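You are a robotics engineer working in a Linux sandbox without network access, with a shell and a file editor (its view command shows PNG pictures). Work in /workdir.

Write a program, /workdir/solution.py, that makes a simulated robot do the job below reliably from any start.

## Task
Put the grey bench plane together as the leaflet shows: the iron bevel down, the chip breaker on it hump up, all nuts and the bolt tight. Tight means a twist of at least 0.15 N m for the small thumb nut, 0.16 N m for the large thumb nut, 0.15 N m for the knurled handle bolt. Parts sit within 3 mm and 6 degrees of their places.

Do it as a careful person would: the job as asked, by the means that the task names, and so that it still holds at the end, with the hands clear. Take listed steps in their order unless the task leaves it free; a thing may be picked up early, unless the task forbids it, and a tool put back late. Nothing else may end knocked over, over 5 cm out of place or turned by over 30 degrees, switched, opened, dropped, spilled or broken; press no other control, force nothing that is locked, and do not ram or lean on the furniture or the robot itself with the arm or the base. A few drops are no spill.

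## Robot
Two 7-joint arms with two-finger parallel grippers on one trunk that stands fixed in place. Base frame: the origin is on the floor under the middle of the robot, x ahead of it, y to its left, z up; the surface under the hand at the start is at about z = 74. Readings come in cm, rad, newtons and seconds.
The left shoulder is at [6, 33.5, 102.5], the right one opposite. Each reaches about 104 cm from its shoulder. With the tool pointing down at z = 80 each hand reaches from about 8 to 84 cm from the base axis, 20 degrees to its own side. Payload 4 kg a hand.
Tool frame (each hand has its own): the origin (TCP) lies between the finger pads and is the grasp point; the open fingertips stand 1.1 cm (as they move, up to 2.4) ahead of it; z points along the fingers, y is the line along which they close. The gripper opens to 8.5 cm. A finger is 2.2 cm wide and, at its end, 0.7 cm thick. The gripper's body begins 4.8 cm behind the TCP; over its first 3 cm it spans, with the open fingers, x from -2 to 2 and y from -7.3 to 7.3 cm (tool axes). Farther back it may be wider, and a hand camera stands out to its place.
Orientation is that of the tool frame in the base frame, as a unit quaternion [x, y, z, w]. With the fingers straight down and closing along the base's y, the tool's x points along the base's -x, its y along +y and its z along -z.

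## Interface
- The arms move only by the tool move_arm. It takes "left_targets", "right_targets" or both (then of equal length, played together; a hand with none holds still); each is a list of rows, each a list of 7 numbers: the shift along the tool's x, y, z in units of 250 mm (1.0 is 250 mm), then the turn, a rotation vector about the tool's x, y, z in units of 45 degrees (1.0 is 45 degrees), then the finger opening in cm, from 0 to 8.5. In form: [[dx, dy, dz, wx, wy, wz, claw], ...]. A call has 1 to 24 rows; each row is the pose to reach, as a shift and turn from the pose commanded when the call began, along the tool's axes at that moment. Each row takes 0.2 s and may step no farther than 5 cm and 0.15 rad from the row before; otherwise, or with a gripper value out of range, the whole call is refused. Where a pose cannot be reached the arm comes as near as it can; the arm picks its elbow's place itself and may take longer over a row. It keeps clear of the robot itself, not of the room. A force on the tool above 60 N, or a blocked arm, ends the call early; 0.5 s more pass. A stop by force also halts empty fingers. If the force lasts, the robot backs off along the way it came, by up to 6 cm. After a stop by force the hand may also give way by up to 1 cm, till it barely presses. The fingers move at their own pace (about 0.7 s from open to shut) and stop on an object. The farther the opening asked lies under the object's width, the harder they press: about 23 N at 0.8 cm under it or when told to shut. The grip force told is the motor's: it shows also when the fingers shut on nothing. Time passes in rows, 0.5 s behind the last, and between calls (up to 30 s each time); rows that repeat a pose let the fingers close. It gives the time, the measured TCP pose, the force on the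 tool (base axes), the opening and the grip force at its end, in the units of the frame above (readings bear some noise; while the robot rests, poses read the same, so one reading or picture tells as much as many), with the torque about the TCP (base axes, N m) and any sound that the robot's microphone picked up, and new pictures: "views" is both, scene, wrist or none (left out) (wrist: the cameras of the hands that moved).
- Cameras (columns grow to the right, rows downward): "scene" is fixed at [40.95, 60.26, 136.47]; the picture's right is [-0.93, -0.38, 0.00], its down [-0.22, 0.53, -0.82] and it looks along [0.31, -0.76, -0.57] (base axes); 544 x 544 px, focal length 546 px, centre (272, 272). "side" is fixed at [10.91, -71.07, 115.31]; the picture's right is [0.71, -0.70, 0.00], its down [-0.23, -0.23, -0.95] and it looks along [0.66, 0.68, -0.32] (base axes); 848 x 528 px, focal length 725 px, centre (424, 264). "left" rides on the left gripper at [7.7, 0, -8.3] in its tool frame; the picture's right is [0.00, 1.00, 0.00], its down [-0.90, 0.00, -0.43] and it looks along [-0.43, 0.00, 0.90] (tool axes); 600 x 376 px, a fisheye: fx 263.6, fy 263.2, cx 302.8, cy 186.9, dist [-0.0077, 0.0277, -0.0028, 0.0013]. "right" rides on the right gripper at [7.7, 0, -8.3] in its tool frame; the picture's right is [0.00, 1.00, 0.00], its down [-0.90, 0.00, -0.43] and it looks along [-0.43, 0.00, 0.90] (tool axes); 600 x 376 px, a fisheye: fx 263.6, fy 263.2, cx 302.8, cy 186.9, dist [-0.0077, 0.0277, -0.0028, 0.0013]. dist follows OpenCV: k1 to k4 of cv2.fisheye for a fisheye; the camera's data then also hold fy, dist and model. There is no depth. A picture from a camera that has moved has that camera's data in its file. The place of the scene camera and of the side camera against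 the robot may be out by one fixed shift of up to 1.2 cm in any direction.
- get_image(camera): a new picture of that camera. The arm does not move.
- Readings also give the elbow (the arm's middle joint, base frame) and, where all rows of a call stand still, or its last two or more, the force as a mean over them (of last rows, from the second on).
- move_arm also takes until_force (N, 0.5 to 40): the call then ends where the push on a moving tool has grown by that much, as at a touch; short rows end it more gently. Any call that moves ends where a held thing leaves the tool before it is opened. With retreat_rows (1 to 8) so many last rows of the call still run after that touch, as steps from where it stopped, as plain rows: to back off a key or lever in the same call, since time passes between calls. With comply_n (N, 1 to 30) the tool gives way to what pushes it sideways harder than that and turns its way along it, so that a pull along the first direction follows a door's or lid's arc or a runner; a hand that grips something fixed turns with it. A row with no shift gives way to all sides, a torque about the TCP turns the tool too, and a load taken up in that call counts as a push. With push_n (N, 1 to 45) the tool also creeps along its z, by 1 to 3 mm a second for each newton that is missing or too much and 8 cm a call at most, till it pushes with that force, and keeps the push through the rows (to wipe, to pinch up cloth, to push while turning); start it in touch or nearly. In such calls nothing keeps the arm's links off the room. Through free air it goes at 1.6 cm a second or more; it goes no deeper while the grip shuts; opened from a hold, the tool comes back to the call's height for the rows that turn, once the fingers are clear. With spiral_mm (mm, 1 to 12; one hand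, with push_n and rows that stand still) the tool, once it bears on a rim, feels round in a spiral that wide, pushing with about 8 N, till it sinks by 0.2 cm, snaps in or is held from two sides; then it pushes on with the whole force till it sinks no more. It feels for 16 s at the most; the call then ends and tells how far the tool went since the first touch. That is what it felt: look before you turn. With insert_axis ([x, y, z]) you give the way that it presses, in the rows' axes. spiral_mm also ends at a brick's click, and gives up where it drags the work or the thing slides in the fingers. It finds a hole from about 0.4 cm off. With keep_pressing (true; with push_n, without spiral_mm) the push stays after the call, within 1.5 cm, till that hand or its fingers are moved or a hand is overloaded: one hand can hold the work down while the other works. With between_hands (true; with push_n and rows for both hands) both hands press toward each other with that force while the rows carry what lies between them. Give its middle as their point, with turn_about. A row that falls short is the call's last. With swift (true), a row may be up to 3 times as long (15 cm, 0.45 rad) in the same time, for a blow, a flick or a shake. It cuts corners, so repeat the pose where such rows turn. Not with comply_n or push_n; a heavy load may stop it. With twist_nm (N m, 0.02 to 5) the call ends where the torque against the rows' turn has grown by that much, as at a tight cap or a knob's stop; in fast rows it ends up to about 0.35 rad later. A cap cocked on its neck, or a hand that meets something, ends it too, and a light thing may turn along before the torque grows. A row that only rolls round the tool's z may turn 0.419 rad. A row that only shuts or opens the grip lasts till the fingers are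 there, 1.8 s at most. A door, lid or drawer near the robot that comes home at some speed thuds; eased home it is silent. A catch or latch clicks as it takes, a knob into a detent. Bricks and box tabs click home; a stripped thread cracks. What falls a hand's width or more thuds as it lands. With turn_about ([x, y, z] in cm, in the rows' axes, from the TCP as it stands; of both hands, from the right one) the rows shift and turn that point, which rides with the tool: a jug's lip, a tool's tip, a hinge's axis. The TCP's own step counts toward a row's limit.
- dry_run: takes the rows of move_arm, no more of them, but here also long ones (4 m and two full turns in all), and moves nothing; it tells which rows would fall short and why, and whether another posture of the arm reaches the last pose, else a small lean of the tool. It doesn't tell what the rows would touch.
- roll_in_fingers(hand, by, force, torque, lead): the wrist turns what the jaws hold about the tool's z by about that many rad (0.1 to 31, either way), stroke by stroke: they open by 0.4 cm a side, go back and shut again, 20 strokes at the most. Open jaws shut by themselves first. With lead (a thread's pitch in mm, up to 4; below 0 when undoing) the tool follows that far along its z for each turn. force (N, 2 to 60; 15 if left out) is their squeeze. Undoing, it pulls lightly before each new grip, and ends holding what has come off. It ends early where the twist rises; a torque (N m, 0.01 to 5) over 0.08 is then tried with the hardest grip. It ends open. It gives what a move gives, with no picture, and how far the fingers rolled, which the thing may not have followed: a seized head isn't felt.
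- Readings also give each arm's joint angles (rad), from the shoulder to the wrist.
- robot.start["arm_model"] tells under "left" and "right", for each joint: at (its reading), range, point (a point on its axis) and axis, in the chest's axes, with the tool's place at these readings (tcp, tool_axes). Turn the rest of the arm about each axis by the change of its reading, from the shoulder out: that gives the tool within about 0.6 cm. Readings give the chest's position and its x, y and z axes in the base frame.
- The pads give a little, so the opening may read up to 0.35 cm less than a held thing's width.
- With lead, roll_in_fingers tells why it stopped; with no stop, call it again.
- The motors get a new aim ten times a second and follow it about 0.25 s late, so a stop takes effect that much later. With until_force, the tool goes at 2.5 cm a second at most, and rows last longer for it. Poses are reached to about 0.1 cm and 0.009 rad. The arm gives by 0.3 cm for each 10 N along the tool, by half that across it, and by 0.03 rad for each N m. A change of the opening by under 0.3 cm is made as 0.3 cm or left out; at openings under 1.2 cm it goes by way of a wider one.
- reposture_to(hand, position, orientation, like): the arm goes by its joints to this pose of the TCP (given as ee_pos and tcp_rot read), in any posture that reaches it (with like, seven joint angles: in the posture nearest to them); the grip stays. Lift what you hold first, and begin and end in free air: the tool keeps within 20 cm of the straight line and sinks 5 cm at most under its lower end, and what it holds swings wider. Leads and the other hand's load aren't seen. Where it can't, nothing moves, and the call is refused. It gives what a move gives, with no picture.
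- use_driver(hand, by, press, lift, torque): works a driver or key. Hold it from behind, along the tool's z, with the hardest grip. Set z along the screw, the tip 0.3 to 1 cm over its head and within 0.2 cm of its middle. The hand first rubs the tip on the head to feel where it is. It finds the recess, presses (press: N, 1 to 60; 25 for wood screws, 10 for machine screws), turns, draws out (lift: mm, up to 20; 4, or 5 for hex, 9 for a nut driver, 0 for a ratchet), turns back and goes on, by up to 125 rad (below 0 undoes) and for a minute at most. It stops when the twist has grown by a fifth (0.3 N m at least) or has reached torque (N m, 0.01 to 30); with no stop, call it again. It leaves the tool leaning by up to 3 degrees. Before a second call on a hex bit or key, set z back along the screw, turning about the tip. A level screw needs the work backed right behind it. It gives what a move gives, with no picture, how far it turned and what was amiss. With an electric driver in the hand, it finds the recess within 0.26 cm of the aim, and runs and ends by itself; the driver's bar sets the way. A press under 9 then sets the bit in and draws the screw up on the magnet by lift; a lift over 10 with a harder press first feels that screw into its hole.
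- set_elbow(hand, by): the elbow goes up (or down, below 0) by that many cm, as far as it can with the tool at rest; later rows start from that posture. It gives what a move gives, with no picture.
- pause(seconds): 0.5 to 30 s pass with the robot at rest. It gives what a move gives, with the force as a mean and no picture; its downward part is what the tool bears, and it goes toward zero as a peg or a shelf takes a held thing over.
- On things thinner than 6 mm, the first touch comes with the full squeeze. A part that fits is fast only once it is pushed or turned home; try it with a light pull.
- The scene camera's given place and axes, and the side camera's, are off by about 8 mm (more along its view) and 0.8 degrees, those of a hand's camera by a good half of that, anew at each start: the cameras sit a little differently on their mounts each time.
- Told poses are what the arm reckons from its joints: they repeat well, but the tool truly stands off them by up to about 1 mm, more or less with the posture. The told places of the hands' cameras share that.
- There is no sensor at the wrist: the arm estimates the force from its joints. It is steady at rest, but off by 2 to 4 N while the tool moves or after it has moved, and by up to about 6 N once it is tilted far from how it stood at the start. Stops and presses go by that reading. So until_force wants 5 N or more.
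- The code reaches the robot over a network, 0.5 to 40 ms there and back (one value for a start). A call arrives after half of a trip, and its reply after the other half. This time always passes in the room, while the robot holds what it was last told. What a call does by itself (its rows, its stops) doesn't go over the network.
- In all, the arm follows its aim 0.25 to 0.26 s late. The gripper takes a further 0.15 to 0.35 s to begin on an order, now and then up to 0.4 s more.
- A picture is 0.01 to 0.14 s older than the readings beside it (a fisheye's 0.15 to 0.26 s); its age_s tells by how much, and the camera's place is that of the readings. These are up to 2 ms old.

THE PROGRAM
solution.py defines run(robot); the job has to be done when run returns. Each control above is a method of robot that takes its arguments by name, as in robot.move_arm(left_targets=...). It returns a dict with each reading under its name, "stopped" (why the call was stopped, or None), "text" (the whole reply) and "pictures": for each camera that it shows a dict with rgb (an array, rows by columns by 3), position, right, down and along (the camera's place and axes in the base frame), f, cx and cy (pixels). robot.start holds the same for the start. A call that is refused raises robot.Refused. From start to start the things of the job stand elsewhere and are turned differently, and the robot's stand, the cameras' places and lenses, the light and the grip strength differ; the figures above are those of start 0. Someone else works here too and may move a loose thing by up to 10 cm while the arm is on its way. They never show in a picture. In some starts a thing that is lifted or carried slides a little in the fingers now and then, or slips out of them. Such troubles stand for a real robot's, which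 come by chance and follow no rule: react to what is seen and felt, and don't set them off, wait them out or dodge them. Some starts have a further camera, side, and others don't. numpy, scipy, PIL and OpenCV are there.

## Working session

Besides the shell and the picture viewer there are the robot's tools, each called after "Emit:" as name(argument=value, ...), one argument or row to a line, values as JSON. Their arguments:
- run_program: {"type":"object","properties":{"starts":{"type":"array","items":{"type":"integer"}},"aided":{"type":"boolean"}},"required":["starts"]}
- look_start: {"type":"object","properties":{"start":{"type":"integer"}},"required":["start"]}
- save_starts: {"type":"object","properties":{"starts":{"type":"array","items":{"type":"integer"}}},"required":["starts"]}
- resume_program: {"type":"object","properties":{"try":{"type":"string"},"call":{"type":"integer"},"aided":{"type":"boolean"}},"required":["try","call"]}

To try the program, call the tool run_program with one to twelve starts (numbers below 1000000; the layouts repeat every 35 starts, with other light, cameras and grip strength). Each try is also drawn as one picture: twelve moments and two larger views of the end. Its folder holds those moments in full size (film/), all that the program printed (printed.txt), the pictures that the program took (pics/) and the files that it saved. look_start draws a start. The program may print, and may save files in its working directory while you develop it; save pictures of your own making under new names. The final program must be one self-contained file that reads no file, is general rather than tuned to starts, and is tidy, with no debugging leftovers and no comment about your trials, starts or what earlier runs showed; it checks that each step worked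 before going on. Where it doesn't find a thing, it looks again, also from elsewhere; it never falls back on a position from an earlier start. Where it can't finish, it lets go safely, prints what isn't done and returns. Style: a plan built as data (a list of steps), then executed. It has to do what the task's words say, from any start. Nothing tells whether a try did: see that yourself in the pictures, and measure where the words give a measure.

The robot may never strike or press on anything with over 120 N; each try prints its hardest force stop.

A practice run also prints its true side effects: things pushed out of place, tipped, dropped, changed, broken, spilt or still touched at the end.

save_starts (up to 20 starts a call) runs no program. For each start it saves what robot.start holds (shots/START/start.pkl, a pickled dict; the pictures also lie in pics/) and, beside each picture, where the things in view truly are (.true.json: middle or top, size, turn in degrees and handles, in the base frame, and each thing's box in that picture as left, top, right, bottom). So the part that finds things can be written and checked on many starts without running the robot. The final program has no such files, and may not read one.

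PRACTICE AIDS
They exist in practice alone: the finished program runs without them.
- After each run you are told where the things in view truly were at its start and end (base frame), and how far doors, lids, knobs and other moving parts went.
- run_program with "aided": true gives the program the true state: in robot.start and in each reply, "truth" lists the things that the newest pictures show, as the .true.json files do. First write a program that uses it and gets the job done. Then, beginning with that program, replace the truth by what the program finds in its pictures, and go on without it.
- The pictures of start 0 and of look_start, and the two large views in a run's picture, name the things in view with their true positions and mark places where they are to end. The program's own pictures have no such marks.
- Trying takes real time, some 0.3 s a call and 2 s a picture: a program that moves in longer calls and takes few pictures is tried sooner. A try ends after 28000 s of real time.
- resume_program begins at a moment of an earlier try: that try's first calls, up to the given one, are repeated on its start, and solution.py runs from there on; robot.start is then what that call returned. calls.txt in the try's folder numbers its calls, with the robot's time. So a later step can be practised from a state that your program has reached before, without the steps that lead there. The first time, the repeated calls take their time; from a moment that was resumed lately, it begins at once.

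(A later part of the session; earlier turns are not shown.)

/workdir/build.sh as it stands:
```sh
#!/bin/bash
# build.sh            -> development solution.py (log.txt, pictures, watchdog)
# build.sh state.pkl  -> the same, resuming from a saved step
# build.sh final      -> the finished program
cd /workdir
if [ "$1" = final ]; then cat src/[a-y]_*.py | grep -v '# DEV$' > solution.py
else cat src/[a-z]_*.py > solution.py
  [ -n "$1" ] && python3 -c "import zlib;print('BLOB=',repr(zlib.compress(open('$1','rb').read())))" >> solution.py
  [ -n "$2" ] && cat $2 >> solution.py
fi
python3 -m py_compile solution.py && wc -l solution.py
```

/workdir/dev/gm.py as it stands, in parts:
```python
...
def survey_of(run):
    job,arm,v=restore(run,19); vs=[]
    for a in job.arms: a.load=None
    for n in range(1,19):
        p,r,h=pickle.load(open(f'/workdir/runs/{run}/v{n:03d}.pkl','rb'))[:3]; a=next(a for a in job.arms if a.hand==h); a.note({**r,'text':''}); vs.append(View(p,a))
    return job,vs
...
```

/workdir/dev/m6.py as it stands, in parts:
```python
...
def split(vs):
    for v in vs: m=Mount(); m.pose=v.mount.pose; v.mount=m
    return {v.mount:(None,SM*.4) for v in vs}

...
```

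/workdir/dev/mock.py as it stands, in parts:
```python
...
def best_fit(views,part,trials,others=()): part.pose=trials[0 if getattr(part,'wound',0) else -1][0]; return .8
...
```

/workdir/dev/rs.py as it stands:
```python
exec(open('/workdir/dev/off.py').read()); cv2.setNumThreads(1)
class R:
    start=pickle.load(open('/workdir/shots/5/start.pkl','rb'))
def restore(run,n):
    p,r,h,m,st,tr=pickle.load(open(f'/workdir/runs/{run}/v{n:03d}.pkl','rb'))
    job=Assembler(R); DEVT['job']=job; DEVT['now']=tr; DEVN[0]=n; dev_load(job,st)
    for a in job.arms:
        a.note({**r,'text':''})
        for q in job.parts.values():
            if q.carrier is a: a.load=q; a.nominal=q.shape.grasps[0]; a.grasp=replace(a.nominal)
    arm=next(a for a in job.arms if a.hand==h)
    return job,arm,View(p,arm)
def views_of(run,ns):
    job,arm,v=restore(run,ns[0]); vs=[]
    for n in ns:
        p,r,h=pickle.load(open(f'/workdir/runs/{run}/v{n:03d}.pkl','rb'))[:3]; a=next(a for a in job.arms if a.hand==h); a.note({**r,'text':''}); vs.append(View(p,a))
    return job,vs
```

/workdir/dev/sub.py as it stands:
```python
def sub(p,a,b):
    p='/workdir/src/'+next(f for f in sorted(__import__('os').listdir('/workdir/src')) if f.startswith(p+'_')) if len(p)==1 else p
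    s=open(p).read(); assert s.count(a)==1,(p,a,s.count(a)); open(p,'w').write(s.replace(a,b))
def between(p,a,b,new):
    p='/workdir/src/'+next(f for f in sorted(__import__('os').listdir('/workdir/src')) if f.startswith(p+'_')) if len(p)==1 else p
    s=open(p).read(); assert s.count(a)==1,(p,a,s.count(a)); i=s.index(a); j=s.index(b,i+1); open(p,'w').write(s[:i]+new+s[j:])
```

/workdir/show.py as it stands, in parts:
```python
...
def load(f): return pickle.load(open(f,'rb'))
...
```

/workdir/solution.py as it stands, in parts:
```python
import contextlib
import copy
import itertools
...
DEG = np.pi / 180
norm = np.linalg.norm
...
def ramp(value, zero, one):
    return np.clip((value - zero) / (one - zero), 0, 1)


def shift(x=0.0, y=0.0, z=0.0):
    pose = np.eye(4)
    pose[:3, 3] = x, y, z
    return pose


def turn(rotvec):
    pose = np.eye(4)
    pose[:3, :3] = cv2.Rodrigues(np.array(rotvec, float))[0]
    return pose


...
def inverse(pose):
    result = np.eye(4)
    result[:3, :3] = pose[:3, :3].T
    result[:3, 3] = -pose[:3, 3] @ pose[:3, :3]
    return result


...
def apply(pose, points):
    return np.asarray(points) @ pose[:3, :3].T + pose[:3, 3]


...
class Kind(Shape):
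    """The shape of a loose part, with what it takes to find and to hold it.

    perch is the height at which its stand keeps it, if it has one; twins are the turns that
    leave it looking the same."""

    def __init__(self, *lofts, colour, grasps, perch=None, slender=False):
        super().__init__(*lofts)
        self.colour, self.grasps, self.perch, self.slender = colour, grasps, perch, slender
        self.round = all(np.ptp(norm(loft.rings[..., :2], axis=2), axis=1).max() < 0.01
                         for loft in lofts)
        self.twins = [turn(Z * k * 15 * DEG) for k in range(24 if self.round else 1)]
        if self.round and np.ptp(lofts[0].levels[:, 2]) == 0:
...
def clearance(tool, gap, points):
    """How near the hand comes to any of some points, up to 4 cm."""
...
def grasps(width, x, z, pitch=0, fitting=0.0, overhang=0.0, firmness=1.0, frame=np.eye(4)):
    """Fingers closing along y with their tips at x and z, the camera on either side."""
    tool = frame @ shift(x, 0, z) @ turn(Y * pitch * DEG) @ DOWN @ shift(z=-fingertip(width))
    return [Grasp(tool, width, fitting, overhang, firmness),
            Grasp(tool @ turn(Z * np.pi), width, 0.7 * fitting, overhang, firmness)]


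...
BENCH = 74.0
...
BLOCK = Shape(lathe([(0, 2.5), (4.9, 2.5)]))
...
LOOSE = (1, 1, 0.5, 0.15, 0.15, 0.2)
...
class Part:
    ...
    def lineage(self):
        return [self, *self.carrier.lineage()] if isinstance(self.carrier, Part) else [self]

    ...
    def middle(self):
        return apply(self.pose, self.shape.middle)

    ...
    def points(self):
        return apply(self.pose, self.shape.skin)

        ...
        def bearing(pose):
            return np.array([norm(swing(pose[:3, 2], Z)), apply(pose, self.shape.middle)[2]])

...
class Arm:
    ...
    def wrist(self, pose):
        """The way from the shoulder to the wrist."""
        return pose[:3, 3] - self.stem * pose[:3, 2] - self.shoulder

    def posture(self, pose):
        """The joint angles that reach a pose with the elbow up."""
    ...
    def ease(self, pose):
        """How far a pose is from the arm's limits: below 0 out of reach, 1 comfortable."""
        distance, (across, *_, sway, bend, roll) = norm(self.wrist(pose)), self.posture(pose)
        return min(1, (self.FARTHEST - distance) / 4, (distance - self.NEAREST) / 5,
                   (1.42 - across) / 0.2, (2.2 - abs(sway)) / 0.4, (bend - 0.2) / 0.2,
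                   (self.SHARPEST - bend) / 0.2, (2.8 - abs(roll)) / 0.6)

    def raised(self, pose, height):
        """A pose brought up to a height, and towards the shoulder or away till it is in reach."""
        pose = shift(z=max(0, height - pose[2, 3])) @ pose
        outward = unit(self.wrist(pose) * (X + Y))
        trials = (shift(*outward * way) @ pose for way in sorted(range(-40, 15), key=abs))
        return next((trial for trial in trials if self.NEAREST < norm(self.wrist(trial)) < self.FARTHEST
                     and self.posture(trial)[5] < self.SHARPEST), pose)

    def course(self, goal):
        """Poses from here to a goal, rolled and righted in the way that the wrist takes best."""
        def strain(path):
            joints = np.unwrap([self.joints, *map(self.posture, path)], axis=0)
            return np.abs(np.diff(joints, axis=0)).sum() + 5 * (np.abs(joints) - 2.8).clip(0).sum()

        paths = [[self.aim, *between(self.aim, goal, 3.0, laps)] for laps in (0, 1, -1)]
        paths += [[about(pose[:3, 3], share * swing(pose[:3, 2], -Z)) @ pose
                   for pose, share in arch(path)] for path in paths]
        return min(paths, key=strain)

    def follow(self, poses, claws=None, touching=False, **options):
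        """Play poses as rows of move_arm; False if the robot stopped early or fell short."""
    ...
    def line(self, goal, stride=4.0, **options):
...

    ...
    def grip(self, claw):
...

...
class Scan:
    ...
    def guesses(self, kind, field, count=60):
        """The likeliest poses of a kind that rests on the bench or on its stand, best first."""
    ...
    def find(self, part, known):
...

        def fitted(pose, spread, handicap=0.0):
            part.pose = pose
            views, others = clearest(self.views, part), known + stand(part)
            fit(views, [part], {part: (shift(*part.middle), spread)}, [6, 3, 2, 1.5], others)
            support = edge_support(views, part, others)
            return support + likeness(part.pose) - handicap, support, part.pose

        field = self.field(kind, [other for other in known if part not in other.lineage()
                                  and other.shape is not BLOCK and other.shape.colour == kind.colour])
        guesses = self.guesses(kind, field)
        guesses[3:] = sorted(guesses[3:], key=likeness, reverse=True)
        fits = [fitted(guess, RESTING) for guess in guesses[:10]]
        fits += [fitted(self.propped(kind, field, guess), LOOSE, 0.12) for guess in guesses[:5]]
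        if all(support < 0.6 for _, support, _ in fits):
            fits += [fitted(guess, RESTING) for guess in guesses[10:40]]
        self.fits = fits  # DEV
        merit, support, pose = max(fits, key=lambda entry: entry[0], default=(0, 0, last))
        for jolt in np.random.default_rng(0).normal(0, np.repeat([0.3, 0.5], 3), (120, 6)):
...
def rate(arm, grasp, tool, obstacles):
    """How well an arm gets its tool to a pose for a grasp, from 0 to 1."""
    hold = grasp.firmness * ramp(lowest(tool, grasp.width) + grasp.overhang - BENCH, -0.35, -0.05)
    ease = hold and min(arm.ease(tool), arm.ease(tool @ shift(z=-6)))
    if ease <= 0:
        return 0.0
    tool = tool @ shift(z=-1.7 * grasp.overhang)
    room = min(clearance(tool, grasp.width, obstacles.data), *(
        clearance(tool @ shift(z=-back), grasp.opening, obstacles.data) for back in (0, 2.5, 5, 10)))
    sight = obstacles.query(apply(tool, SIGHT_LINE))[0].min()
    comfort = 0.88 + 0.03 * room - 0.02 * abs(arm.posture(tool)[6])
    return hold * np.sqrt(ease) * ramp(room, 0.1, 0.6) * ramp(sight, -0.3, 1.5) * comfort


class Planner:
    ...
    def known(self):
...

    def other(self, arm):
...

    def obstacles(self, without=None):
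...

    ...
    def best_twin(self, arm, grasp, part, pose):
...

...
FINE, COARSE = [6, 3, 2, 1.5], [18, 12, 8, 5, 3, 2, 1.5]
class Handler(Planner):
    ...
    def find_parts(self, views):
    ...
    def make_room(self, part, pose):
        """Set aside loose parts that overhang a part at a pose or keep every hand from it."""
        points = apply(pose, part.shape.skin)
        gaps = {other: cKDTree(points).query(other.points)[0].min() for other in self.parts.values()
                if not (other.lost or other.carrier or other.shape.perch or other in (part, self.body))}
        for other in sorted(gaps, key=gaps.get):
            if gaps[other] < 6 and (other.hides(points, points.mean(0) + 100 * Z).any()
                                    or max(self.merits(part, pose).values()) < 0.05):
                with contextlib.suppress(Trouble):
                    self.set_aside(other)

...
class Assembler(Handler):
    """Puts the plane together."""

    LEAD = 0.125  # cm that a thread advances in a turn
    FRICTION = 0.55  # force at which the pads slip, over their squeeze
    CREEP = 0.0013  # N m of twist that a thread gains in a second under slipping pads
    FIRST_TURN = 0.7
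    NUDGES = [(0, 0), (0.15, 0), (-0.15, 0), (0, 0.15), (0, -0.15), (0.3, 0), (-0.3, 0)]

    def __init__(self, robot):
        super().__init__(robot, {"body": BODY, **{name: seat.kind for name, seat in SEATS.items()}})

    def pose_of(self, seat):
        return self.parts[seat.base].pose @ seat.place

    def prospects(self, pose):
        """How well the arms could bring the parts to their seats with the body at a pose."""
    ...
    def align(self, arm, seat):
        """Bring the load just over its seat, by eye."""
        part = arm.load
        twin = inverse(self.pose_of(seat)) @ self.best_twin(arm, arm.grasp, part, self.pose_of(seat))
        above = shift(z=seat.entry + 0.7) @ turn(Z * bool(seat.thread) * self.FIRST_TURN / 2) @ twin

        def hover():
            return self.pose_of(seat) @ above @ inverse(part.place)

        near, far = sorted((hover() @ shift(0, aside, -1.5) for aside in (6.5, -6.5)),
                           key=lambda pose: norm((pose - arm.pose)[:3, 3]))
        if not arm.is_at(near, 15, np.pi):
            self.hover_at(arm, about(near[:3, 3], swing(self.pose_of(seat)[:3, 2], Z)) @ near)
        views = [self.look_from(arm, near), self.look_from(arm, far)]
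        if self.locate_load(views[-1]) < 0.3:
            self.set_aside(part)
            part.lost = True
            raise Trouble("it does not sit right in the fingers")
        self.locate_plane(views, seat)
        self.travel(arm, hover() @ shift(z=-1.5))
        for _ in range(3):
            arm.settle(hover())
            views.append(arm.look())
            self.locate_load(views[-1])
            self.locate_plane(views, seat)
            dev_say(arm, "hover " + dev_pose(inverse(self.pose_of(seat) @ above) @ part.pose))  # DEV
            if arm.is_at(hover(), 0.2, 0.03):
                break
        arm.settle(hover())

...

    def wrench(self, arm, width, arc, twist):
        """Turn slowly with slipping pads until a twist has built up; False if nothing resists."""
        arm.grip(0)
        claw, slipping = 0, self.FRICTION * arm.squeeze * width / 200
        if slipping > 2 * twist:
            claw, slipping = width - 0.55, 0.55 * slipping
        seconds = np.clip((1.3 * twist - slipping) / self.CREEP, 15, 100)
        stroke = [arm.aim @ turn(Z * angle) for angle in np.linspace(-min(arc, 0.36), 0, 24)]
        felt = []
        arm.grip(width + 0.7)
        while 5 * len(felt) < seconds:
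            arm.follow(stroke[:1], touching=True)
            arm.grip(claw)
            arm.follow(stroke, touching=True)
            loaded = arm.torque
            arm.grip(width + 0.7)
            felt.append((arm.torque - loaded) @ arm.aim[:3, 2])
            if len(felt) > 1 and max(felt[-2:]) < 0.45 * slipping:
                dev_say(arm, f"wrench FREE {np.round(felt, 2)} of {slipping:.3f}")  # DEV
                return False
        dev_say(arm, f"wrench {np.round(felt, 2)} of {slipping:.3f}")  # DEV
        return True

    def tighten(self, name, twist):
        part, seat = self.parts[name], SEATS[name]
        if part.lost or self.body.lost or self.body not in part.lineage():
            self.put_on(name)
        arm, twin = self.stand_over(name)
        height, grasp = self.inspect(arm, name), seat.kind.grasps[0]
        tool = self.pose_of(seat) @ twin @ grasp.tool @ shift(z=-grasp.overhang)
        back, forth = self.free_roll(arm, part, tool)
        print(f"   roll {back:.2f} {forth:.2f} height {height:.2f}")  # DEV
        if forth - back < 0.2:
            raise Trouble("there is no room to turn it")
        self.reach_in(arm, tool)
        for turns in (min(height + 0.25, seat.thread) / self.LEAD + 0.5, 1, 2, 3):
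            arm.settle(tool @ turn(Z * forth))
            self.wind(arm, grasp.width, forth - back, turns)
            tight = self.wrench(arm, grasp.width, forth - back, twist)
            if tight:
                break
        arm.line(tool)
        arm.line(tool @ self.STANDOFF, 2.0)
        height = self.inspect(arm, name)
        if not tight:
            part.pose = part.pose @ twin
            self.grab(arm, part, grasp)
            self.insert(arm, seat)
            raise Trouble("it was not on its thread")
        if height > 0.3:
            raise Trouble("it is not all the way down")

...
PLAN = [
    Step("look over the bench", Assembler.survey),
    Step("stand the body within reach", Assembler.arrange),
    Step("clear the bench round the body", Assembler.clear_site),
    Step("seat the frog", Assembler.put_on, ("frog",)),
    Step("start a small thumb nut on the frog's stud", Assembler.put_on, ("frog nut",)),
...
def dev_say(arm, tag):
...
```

View /tmp/a.png

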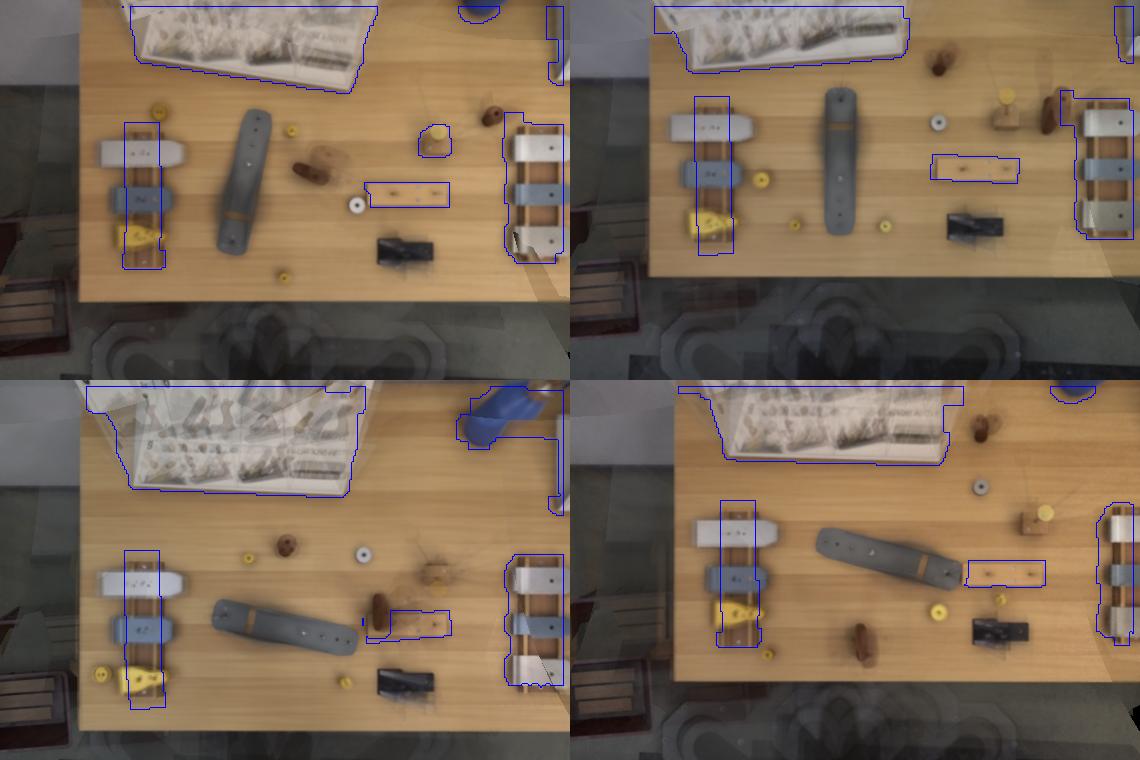

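```bash
cd /workdir; grep -H "wrench" runs/03*/log.txt runs/02[67]*/log.txt | sed -E 's/runs\///; s/\/log.txt: */ /; s/ F \[.*gap/ gap/; s/\b0\./\./g; s/ +/ /g' | cut -c1-200; ls runs/031_start97 | grep -v -E '^[ovs][0-9]' ; cat runs/031_start97/printed.txt | head -60 | cut -c1-260
```

```text
030_start104 454s wrench [.21 .16 .21 .24 .27] of .166 gap 2.76 .1
030_start57 496s wrench [.16 .28 .2 .27 .2 ] of .166 gap 2.76 .0
030_start57 797s wrench [.07 .18 .13 .12] of .174 gap 2.9 .1 stops so far: 2
030_start57 1291s wrench [.35 .37 .29] of .250 gap 3.85 .1 stops so far: 2
030_start57 1606s wrench [.16 .23 .34 .25 .12] of .167 gap 2.76 .0 stops so far: 2
030_start98 451s wrench [.19 .18 .18 .22 .18] of .166 gap 2.75 .1
030_start98 649s wrench [.15 .18 .2 .18] of .171 gap 2.88 .1
030_start98 1017s wrench [.28 .3 .22] of .250 gap 3.85 .1
030_start98 1286s wrench [.15 .19 .23 .13 .13] of .164 gap 2.79 .0
031_start52 419s wrench [.24 .2 .1 ] of .251 gap 2.84 .1
031_start52 573s wrench [.21 .16 .21] of .250 gap 2.72 .0
031_start52 723s wrench [.21 .08 .33] of .244 gap 2.76 .0
031_start52 872s wrench [.38 .16 .18] of .247 gap 2.76 .0
031_start52 1024s wrench [.17 .28 .35] of .251 gap 2.76 .0
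031_start52 1182s wrench [.27 .28 .3 ] of .245 gap 2.72 .1
031_start52 1330s wrench [.29 .27 .31] of .247 gap 2.84 .1
031_start52 1481s wrench [.25 .37 .3 ] of .250 gap 2.84 .1
031_start52 1638s wrench [.35 .35 .41] of .244 gap 2.84 .1
031_start52 1791s wrench [.4 .41 .46] of .249 gap 2.84 .1
031_start84 380s wrench [.22 .32 .29] of .225 gap 2.76 .1
031_start84 573s wrench [.14 .13 .11] of .236 gap 2.92 .1
031_start84 923s wrench [.27 .32 .25 .18 .37] of .176 gap 3.93 .0
031_start84 1212s wrench [.38 .55 .29] of .224 gap 2.76 .1
031_start88 419s wrench [.17 .15 .14] of .191 gap 2.79 .0
031_start88 612s wrench [.26 .22 .15] of .203 gap 2.92 .0
031_start88 910s wrench FREE [.09 .1 ] of .290 gap 3.88 .0
031_start88 957s wrench [.16 .25 .22] of .290 gap 3.88 .0
031_start88 1280s wrench [.16 .2 .22] of .194 gap 2.79 .0
031_start97 738s wrench [ .06 .15 -.04 .18 .25 .2 .19 .23 .24 .17] of .132 gap 2.75 .1
031_start97 1002s wrench [.07 .04 .09 .08 .04 .11 .11 .07 .13 .14] of .136 gap 2.89 .0
031_start97 1358s wrench [.22 .18 .2 ] of .203 gap 3.91 .2
031_start97 1857s wrench [.04 .16 .1 .11 .1 .24 .14 .17 .04 .08] of .134 gap 2.79 .1
026_start11 408s wrench .096 of .208 n 14 sd .07 .08 gap 2.08 36.9
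026_start11 519s wrench .176 of .206 n 14 sd .07 .09 gap 2.04 36.5
026_start11 715s wrench -.009 of .215 n 9 sd .06 .05 gap 2.21 36.4
026_start11 794s wrench .234 of .218 n 9 sd .05 .10 gap 2.16 36.4
026_start11 1129s wrench .292 of .311 n 8 sd .05 .13 gap 3.15 36.3
026_start11 1422s wrench .002 of .212 n 9 sd .07 .09 gap 2.08 36.6
026_start11 1482s wrench .160 of .204 n 9 sd .11 .07 gap 2.08 36.7
026_start13 404s wrench .169 of .217 n 14 sd .08 .10 gap 2.07 39.3
026_start13 586s wrench .138 of .227 n 9 sd .07 .03 gap 2.11 38.3
026_start13 995s wrench .177 of .180 n 12 sd .05 .07 gap 3.16 23.6
026_start13 1348s wrench .105 of .219 n 9 sd .08 .06 gap 2.03 38.9
026_start13 1406s wrench .178 of .224 n 9 sd .07 .09 gap 2.03 38.8
026_start5 406s wrench .144 of .197 n 14 sd .05 .08 gap 2.03 34.9
026_start5 722s wrench .060 of .204 n 9 sd .06 .07 gap 2.12 34.8
026_start5 810s wrench -.060 of .206 n 9 sd .06 .04 gap 2.2 34.4
026_start5 936s wrench .038 of .202 n 9 sd .07 .05 gap 2.12 34.3
026_start5 1063s wrench -.011 of .208 n 9 sd .06 .07 gap 2.12 34.8
026_start5 1191s wrench .049 of .204 n 9 sd .04 .07 gap 2.12 34.6
026_start5 1324s wrench -.058 of .204 n 9 sd .05 .06 gap 2.2 35.6
027_start50 482s wrench [.12 .12 .18 .18 .18 .15 .15 .15 .16 .17 .12] of .128 gap 2.75 .1
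027_start50 724s wrench [.08 .06 .09 .04 .1 .15 .17 .13 .16 .13] of .132 gap 2.88 .0
027_start50 1066s wrench [.2 .14 .22] of .196 gap 3.84 .0
027_start53 461s wrench [.1 .12 .17 .13 .14 .17 .16 .21 .19 .15 .2 ] of .124 gap 2.76 .1
027_start53 713s wrench [.09 .17 .19 .18 .2 .25 .19 .18 .15] of .137 gap 2.96 .0
027_start53 1053s wrench [ .27 -.04 .18 .14] of .188 gap 3.85 .0
027_start63 425s wrench FREE [-.06 . ] of .132 gap 2.75 .1
027_start63 464s wrench FREE [.04 .03] of .134 gap 2.79 .0
027_start63 596s wrench [.06 .12 .26 .1 .17 .14 .2 .11 .16 .15] of .132 gap 2.79 .1
027_start63 842s wrench [.15 .19 .15 .17 .09 .1 .17 .06 .18] of .140 gap 2.84 .1
027_start63 1167s wrench [.52 .31 .3 ] of .199 gap 3.85 .1
calls.txt
film
film.png
log.txt
pics
printed.txt
solution.py
watchdog.txt
Trying to seat the frog: it slipped out of the fingers.
Trying to seat the frog: it is nowhere to be seen.
Trying to put the knob on the ring: it slipped out of the fingers.
The plane is together.
```

```bash
cd /workdir && cat > /tmp/e2.py <<'E'
exec(open('/workdir/dev/sub.py').read())
between('h','''    def wrench(self''','''    def tighten(self''','''    def wrench(self, arm, width, arc, twist):
        """Turn slowly with slipping pads until a twist has built up; False if nothing resists.

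        The pads bite hardest on the knurl's flats, so the strokes are long and staggered."""
        arm.grip(0)
        claw, slipping = 0, self.FRICTION * arm.squeeze * width / 200
        if slipping > 1.7 * twist:
            claw, slipping = width - 0.55, 0.55 * slipping
        seconds = np.clip((1.45 * twist - slipping) / self.CREEP, 20, 100)
        limit, felt = arm.aim, []
        gaps = []  # DEV
        arm.grip(width + 0.7)
        while 5 * len(felt) < seconds:
            stagger = min(len(felt) % 3 * self.FLAT / 3, arc / 2)
            angles = np.linspace(min(arc, stagger + 1.2 * self.FLAT), stagger, 24)
            stroke = [limit @ turn(-Z * angle) for angle in angles]
            arm.follow([limit @ turn(-Z * angles[0] / 2), stroke[4], stroke[0]], touching=True)
            arm.grip(claw)
            arm.follow(stroke, touching=True)
            loaded = arm.torque
            gaps.append(arm.gap)  # DEV
            arm.grip(width + 0.7)
            felt.append((arm.torque - loaded) @ arm.aim[:3, 2])
            if len(felt) > 2 and np.mean(felt[-6:]) < 0.45 * slipping:
                dev_say(arm, f"wrench FREE {np.round(felt, 2)} of {slipping:.3f} {gaps}")  # DEV
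                return False
        dev_say(arm, f"wrench {np.round(felt, 2)} of {slipping:.3f} {gaps}")  # DEV
        return True

''')
sub('h','''    FIRST_TURN = 0.7
''','''    FLAT = 30 * DEG  # from one flat of a knurl to the next
    FIRST_TURN = 0.7
''')
sub('b','''    perch is the height at which its stand keeps it, if it has one; twins are the turns that
    leave it looking the same."""''','''    perch is the height at which its stand keeps it, if it has one; a slender part does not stand
    on end by itself; twins are the turns that leave it looking the same."""''')
sub('a','''import contextlib
''','''"""Assemble a bench plane with two arms.

The hand cameras survey the bench, and each part is found by fitting its solid model to the
pictures. PLAN lists the leaflet's steps. Each step checks its own result by eye or by touch and
is tried again if that check fails. Lengths are in cm and poses are 4 x 4 matrices.
"""

import contextlib
''')
E
python3 /tmp/e2.py; ./build.sh final; awk 'length>100{print FILENAME":"FNR": "$0}' solution.py; python3 -m pyflakes solution.py 2>&1 | head; python3 - <<'E'
import numpy as np
# row-step check for the way back between strokes
F=np.radians(30); worst=0
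for arc in np.arange(.2,2.4,.05):
    at=0
    for k in range(7):
        st=min(k%3*F/3,arc/2); a=np.linspace(min(arc,st+1.2*F),st,24)
        seq=[at,a[0]/2,a[4],a[0]]; worst=max(worst,np.abs(np.diff(seq)).max()); at=st
print(worst)
E
```

```text
2084 solution.py
solution.py:359:         *grasps(5.2, -4.6, 3.6, fitting=1), *grasps(5.2, -5.5, 3.4, 40), *grasps(5.2, -5.4, 1.3, -40),
solution.py:484:         return any(np.all(np.abs(bearing(self.pose) - bearing(shift(z=BENCH) @ stance)) < (0.03, 0.2))
solution.py:764:         return next((trial for trial in trials if self.NEAREST < norm(self.wrist(trial)) < self.FARTHEST
solution.py:1068:                                   and other.shape is not BLOCK and other.shape.colour == kind.colour])
solution.py:1185:         clearance(tool @ shift(z=-back), grasp.opening, obstacles.data) for back in (0, 2.5, 5, 10)))
solution.py:1253:             middles = np.array([apply(pose @ arm.load.place, arm.load.shape.middle) for pose in poses])
solution.py:1339:                            key=lambda pose: min(right.ease(pose @ tool_a), left.ease(pose @ tool_b)))
solution.py:1506:         self.fixtures = self.fixtures[cKDTree(part.points[:, :2]).query(self.fixtures[:, :2])[0] > 3]
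solution.py:1534:             support = best_fit(views, part, trials + [(last, frame, LOOSE, COARSE[1:])], self.known())
solution.py:1674:                 if not (other.lost or other.carrier or other.shape.perch or other in (part, self.body))}
solution.py:1778:             return ramp(max(start[hold] * end[hold] for hold in start), 0, 0.1) * self.prospects(place)
solution.py:1808:         for base.place, body.place, reaches in [(base.place, flat, FINE), (base.place, flat, COARSE)]:
solution.py:1818:         twin = inverse(self.pose_of(seat)) @ self.best_twin(arm, arm.grasp, part, self.pose_of(seat))
solution.py:1846:         return apply(inverse(self.pose_of(seat)), part.middle)[2] - seat.kind.middle[2] - seat.thread
python3.13: No module named pyflakes
0.40142572795869574
```

```bash
cd /workdir && cat > /tmp/e2.py <<'E'
exec(open('/workdir/dev/sub.py').read())
sub('h','''            arm.follow([limit @ turn(-Z * angles[0] / 2), stroke[4], stroke[0]], touching=True)
''','''            arm.line(stroke[0], touching=True)
''')
sub('c','''        *grasps(5.2, -4.6, 3.6, fitting=1), *grasps(5.2, -5.5, 3.4, 40), *grasps(5.2, -5.4, 1.3, -40),
        *grasps(3.6, -0.4, 0.36, 90),''','''        *grasps(5.2, -4.6, 3.6, fitting=1), *grasps(5.2, -5.5, 3.4, 40),
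        *grasps(5.2, -5.4, 1.3, -40), *grasps(3.6, -0.4, 0.36, 90),''')
sub('d','''        return any(np.all(np.abs(bearing(self.pose) - bearing(shift(z=BENCH) @ stance)) < (0.03, 0.2))
''','''        return any(all(abs(bearing(self.pose) - bearing(shift(z=BENCH) @ stance)) < (0.03, 0.2))
''')
between('e','''        trials = (shift(*outward * way)''','''    def course''','''        for way in sorted(range(-40, 15), key=abs):
            trial = shift(*outward * way) @ pose
            if (self.NEAREST < norm(self.wrist(trial)) < self.FARTHEST
                    and self.posture(trial)[5] < self.SHARPEST):
                return trial
        return pose

''')
between('f','''        field = self.field(kind, [other for other''','''        guesses = self.guesses(kind, field)''','''        rivals = [other for other in known if other.shape is not BLOCK
                  and other.shape.colour == kind.colour and part not in other.lineage()]
        field = self.field(kind, rivals)
''')
sub('g','''    room = min(clearance(tool, grasp.width, obstacles.data), *(
        clearance(tool @ shift(z=-back), grasp.opening, obstacles.data) for back in (0, 2.5, 5, 10)))
''','''    stops = [(0, grasp.width), *((back, grasp.opening) for back in (0, 2.5, 5, 10))]
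    room = min(clearance(tool @ shift(z=-back), gap, obstacles.data) for back, gap in stops)
''')
sub('g','''            middles = np.array([apply(pose @ arm.load.place, arm.load.shape.middle) for pose in poses])
''','''            held = apply(arm.load.place, arm.load.shape.middle)
            middles = np.array([apply(pose, held) for pose in poses])
''')
sub('g','''key=lambda pose: min(right.ease(pose @ tool_a), left.ease(pose @ tool_b)))''','''key=lambda at: min(right.ease(at @ tool_a), left.ease(at @ tool_b)))''')
sub('g','''        self.fixtures = self.fixtures[cKDTree(part.points[:, :2]).query(self.fixtures[:, :2])[0] > 3]
''','''        gaps = cKDTree(part.points[:, :2]).query(self.fixtures[:, :2])[0]
        self.fixtures = self.fixtures[gaps > 3]
''')
sub('g','''            support = best_fit(views, part, trials + [(last, frame, LOOSE, COARSE[1:])], self.known())
''','''            trials.append((last, frame, LOOSE, COARSE[1:]))
            support = best_fit(views, part, trials, self.known())
''')
sub('g','''        gaps = {other: cKDTree(points).query(other.points)[0].min() for other in self.parts.values()
                if not (other.lost or other.carrier or other.shape.perch or other in (part, self.body))}
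''','''        loose = [other for other in self.parts.values() if other not in (part, self.body)
                 and not (other.lost or other.carrier or other.shape.perch)]
        gaps = {other: cKDTree(points).query(other.points)[0].min() for other in loose}
''')
sub('h','''            return ramp(max(start[hold] * end[hold] for hold in start), 0, 0.1) * self.prospects(place)
''','''            carry = max(start[hold] * end[hold] for hold in start)
            return ramp(carry, 0, 0.1) * self.prospects(place)
''')
sub('h','''        for base.place, body.place, reaches in [(base.place, flat, FINE), (base.place, flat, COARSE)]:
''','''        for place, reaches in [(base.place, FINE), (base.place, COARSE)]:
            base.place, body.place = place, flat
''')
sub('h','''        part = arm.load
        twin = inverse(self.pose_of(seat)) @ self.best_twin(arm, arm.grasp, part, self.pose_of(seat))
''','''        part, goal = arm.load, self.pose_of(seat)
        twin = inverse(goal) @ self.best_twin(arm, arm.grasp, part, goal)
''')
sub('h','''        return apply(inverse(self.pose_of(seat)), part.middle)[2] - seat.kind.middle[2] - seat.thread
''','''        offset = apply(inverse(self.pose_of(seat)), part.middle) - seat.kind.middle
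        return offset[2] - seat.thread
''')
E
python3 /tmp/e2.py; ./build.sh final; awk 'length>100{print FILENAME":"FNR": "$0}' solution.py; ./build.sh; export OMP_NUM_THREADS=1; (timeout 300 python3 dev/mock.py 17 0 | tail -4 | cut -c1-200) & (timeout 300 python3 dev/mock.py 34 26 | tail -4| cut -c1-200); wait; cat > /tmp/t5.py <<'E'
exec(open('/workdir/dev/gm.py').read().split("if __name__")[0])
job,vs=survey_of(sys.argv[1]); old={n:p.middle for n,p in job.parts.items()}
for n,p in job.parts.items(): p.lost=n!='body'
t=time.time(); job.find_parts(vs); print(time.time()-t,{n:round(norm(p.middle-old[n]),1) for n,p in job.parts.items()},job.unseen)
E
python3 /tmp/t5.py 030_start104 | tail -1 | sed 's/np.float64//g' & python3 /tmp/t5.py 031_start88 | tail -1| sed 's/np.float64//g'; wait
```

```text
2095 solution.py
2201 solution.py
17  67s sim 951 pics 109 ease 0.0 R4:0.5 R0:0.3 R0:0.9 R3:0.4> R0:0.9 R1:0.4 L0:0.6 L0:0.6 L0:0.2 L0:0.6 R0:0.1 R2:0.4> L0:0.8 L0:0.5 arcs [0.9, 2.3, 1.6, 2.3]
0  56s sim 947 pics 109 ease 0.0 R0:0.3 R0:0.8 R4:0.5> R0:1.0 R1:0.4 L0:0.5 L0:0.6 L0:0.2 L0:0.6 R0:0.1> L0:0.2 R2:0.4> L0:0.9 L0:0.9 arcs [0.9, 2.3, 1.9, 2.3]
34  80s sim 933 pics 109 ease 0.1 L0:0.9 L0:0.3 L0:0.8 R0:0.9 R0:0.9 L0:0.7 L0:0.6 L0:0.2 L0:0.6 L0:0.2 R1:0.4> L0:0.9 L0:0.8 arcs [0.9, 2.3, 1.6, 2.3]
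26  67s sim 950 pics 109 ease 0.1 R2:0.1> L0:0.3 L0:0.5 R0:0.9 R1:0.4 L0:0.6 L0:0.6 L0:0.2 L0:0.6 L0:0.1 R2:0.4> L0:0.9 L0:0.8 arcs [0.9, 2.3, 1.6, 2.3]
56.18921422958374 {'body': (0.0), 'frog': (0.1), 'frog nut': (0.0), 'handle': (0.0), 'bolt': (0.0), 'iron': (0.1), 'breaker': (0.0), 'cap': (0.1), 'large nut': (0.0), 'ring': (0.1), 'knob': (0.1), 'knob nut': (0.1)} []
63.12714600563049 {'body': (0.0), 'frog': (0.0), 'frog nut': (0.0), 'handle': (8.4), 'bolt': (0.0), 'iron': (0.0), 'breaker': (0.0), 'cap': (0.1), 'large nut': (0.0), 'ring': (0.0), 'knob': (0.0), 'knob nut': (0.0)} []
```

Emit:
run_program(
  starts=[87,139,70,61],
  aided=true,
)

```text
start 87: the program ran to its end; ended at 1457 s after 716 calls; force stops 0; side effects: none; picture: runs/032_start87/film.png
truly, at the start (base frame, cm): grey plane body middle [67.6, -0.2, 77.6], turned 179.0 degrees; plane frog middle [54.5, -26.8, 75.2], turned -90.0 degrees; plane handle middle [76.6, -41.8, 79.7], turned 175.0 degrees; new plane iron middle [74.0, 25.2, 75.7], turned -90.0 degrees; blued chip breaker middle [65.0, 25.1, 75.9], turned -90.0 degrees; brass lever cap middle [55.5, 24.8, 76.0], turned -88.0 degrees; steel knob ring middle [75.3, -19.9, 74.4], turned 44.0 degrees; plane knob middle [86.1, -20.1, 76.6], turned -154.0 degrees; small thumb nut middle [54.7, -9.0, 74.9], turned -111.0 degrees; knurled handle bolt middle [76.0, -33.5, 81.2], turned -90.0 degrees; large thumb nut middle [63.9, 15.2, 74.7], turned -23.0 degrees; small thumb nut middle [54.9, 8.5, 74.9], turned 88.0 degrees; wide chip breaker middle [57.0, -54.0, 75.6], turned -90.0 degrees
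truly, at the end (base frame, cm): grey plane body middle [61.2, -3.8, 77.6], turned -102.0 degrees; plane frog middle [61.5, -2.9, 75.7], turned -102.0 degrees; plane handle middle [59.1, -14.1, 80.2], turned -101.0 degrees; new plane iron middle [61.5, -2.8, 79.9], turned -101.0 degrees; blued chip breaker middle [61.8, -1.1, 78.8], turned -101.0 degrees; brass lever cap middle [61.9, -0.7, 79.0], turned -102.0 degrees; steel knob ring middle [63.8, 8.1, 74.9], turned -125.0 degrees; plane knob middle [63.7, 8.1, 77.9], turned -59.0 degrees; small thumb nut middle [60.5, -7.4, 76.2], turned -145.0 degrees; knurled handle bolt middle [59.0, -14.2, 80.7], turned -116.0 degrees; large thumb nut middle [62.1, 0.1, 79.8], turned 167.0 degrees; small thumb nut middle [63.7, 8.1, 81.4], turned -60.0 degrees; wide chip breaker middle [57.0, -54.0, 75.6], turned -90.0 degrees; narrow chip breaker middle [66.0, -54.0, 75.6], turned -90.0 degrees
Trying to start a small thumb nut on the frog's stud: it is not where it was.
The plane is together.

start 139: the program ran to its end; ended at 1455 s after 699 calls; force stops 0; side effects: none; picture: runs/032_start139/film.png
truly, at the start (base frame, cm): grey plane body middle [48.9, 20.1, 77.6], turned -11.0 degrees; plane frog middle [39.5, -11.8, 75.2], turned -90.0 degrees; plane handle middle [44.3, 13.5, 77.6], turned -161.0 degrees; new plane iron middle [59.0, 40.2, 75.7], turned -90.0 degrees; blued chip breaker middle [50.0, 40.1, 75.9], turned -90.0 degrees; brass lever cap middle [42.8, 38.3, 76.0], turned -90.0 degrees; steel knob ring middle [45.4, 5.9, 74.4], turned -82.0 degrees; plane knob middle [75.3, -17.1, 76.6], turned 60.0 degrees; small thumb nut middle [54.7, 0.0, 74.9], turned 7.0 degrees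; knurled handle bolt middle [61.0, -18.5, 81.2], turned -90.0 degrees; large thumb nut middle [69.1, 32.7, 74.7], turned -109.0 degrees; small thumb nut middle [67.2, 16.0, 74.9], turned -4.0 degrees; plane leaflet middle [85.4, 18.2, 87.3], turned -96.0 degrees
truly, at the end (base frame, cm): grey plane body middle [61.4, 2.0, 77.6], turned -90.0 degrees; plane frog middle [61.5, 2.9, 75.7], turned -90.0 degrees; plane handle middle [61.3, -8.5, 80.2], turned -90.0 degrees; new plane iron middle [61.4, 3.0, 79.9], turned -90.0 degrees; blued chip breaker middle [61.4, 4.7, 78.8], turned -91.0 degrees; brass lever cap middle [61.5, 5.1, 79.0], turned -91.0 degrees; steel knob ring middle [61.5, 14.1, 74.9], turned -56.0 degrees; plane knob middle [61.4, 14.2, 77.9], turned 140.0 degrees; small thumb nut middle [61.4, -1.6, 76.2], turned 162.0 degrees; knurled handle bolt middle [61.3, -8.6, 80.7], turned -115.0 degrees; large thumb nut middle [61.5, 6.0, 79.8], turned 62.0 degrees; small thumb nut middle [61.4, 14.2, 81.4], turned -165.0 degrees; wide chip breaker middle [42.0, -39.0, 75.6], turned -90.0 degrees; narrow chip breaker middle [51.0, -39.0, 75.6], turned -90.0 degrees; medium chip breaker middle [60.0, -39.0, 75.6], turned -90.0 degrees
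The plane is together.

start 70: the program ran to its end; ended at 1377 s after 672 calls; force stops 0; side effects: none; picture: runs/032_start70/film.png
truly, at the start (base frame, cm): grey plane body middle [66.0, -6.0, 77.6], turned -90.0 degrees; plane frog middle [54.5, -31.8, 75.2], turned -90.0 degrees; plane handle middle [76.4, -3.7, 79.7], turned 47.0 degrees; new plane iron middle [74.0, 20.2, 75.7], turned -90.0 degrees; blued chip breaker middle [65.0, 20.1, 75.9], turned -90.0 degrees; brass lever cap middle [57.8, 21.6, 76.0], turned -90.0 degrees; steel knob ring middle [70.5, -28.4, 74.4], turned -61.0 degrees; plane knob middle [82.9, -45.1, 76.6], turned 117.0 degrees; small thumb nut middle [52.1, 14.3, 74.9], turned -97.0 degrees; knurled handle bolt middle [76.0, -38.5, 81.2], turned -90.0 degrees; large thumb nut middle [57.3, -10.4, 74.7], turned 170.0 degrees; small thumb nut middle [52.2, -15.9, 74.9], turned -52.0 degrees
truly, at the end (base frame, cm): grey plane body middle [65.7, -5.8, 77.6], turned -92.0 degrees; plane frog middle [65.7, -4.8, 75.7], turned -92.0 degrees; plane handle middle [65.4, -16.3, 80.2], turned -92.0 degrees; new plane iron middle [65.8, -4.7, 79.9], turned -91.0 degrees; blued chip breaker middle [65.8, -3.0, 78.8], turned -92.0 degrees; brass lever cap middle [65.9, -2.6, 79.0], turned -92.0 degrees; steel knob ring middle [66.1, 6.3, 74.9], turned 42.0 degrees; plane knob middle [66.1, 6.4, 77.9], turned -147.0 degrees; small thumb nut middle [66.0, 6.4, 81.4], turned -174.0 degrees; knurled handle bolt middle [65.4, -16.4, 80.7], turned -144.0 degrees; large thumb nut middle [65.8, -1.7, 79.8], turned -135.0 degrees; small thumb nut middle [65.6, -9.4, 76.2], turned 67.0 degrees; wide chip breaker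 middle [57.0, -59.0, 75.6], turned -90.0 degrees; narrow chip breaker middle [66.0, -59.0, 75.6], turned -90.0 degrees
The plane is together.

start 61: the program ran to its end; ended at 1394 s after 693 calls; force stops 0; side effects: none; picture: runs/032_start61/film.png
truly, at the start (base frame, cm): grey plane body middle [64.7, 7.1, 77.6], turned -91.0 degrees; plane frog middle [54.5, -21.8, 75.2], turned -90.0 degrees; plane handle middle [79.1, 8.4, 79.7], turned 72.0 degrees; new plane iron middle [74.0, 30.2, 75.7], turned -90.0 degrees; blued chip breaker middle [65.0, 30.1, 75.9], turned -90.0 degrees; brass lever cap middle [56.4, 28.3, 76.0], turned -91.0 degrees; steel knob ring middle [57.7, 8.8, 74.4], turned -93.0 degrees; plane knob middle [73.4, -11.0, 76.6], turned 38.0 degrees; small thumb nut middle [56.4, -3.9, 74.9], turned -126.0 degrees; knurled handle bolt middle [76.0, -28.5, 81.2], turned -90.0 degrees; large thumb nut middle [50.7, -4.5, 74.7], turned -158.0 degrees; small thumb nut middle [72.3, 17.1, 74.9], turned 162.0 degrees
truly, at the end (base frame, cm): grey plane body middle [64.5, 7.3, 77.6], turned -92.0 degrees; plane frog middle [64.5, 8.2, 75.7], turned -92.0 degrees; plane handle middle [64.2, -3.2, 80.2], turned -92.0 degrees; new plane iron middle [64.5, 8.3, 79.9], turned -92.0 degrees; blued chip breaker middle [64.6, 10.0, 78.8], turned -92.0 degrees; brass lever cap middle [64.6, 10.4, 79.0], turned -92.0 degrees; steel knob ring middle [65.0, 19.4, 74.9], turned 38.0 degrees; plane knob middle [65.0, 19.4, 77.9], turned -101.0 degrees; small thumb nut middle [64.3, 3.7, 76.2], turned 23.0 degrees; knurled handle bolt middle [64.1, -3.3, 80.7], turned -135.0 degrees; large thumb nut middle [64.7, 11.2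, 79.8], turned -1.0 degrees; small thumb nut middle [64.9, 19.4, 81.4], turned 12.0 degrees; wide chip breaker middle [57.0, -49.0, 75.6], turned -90.0 degrees; narrow chip breaker middle [66.0, -49.0, 75.6], turned -90.0 degrees
The plane is together.
```

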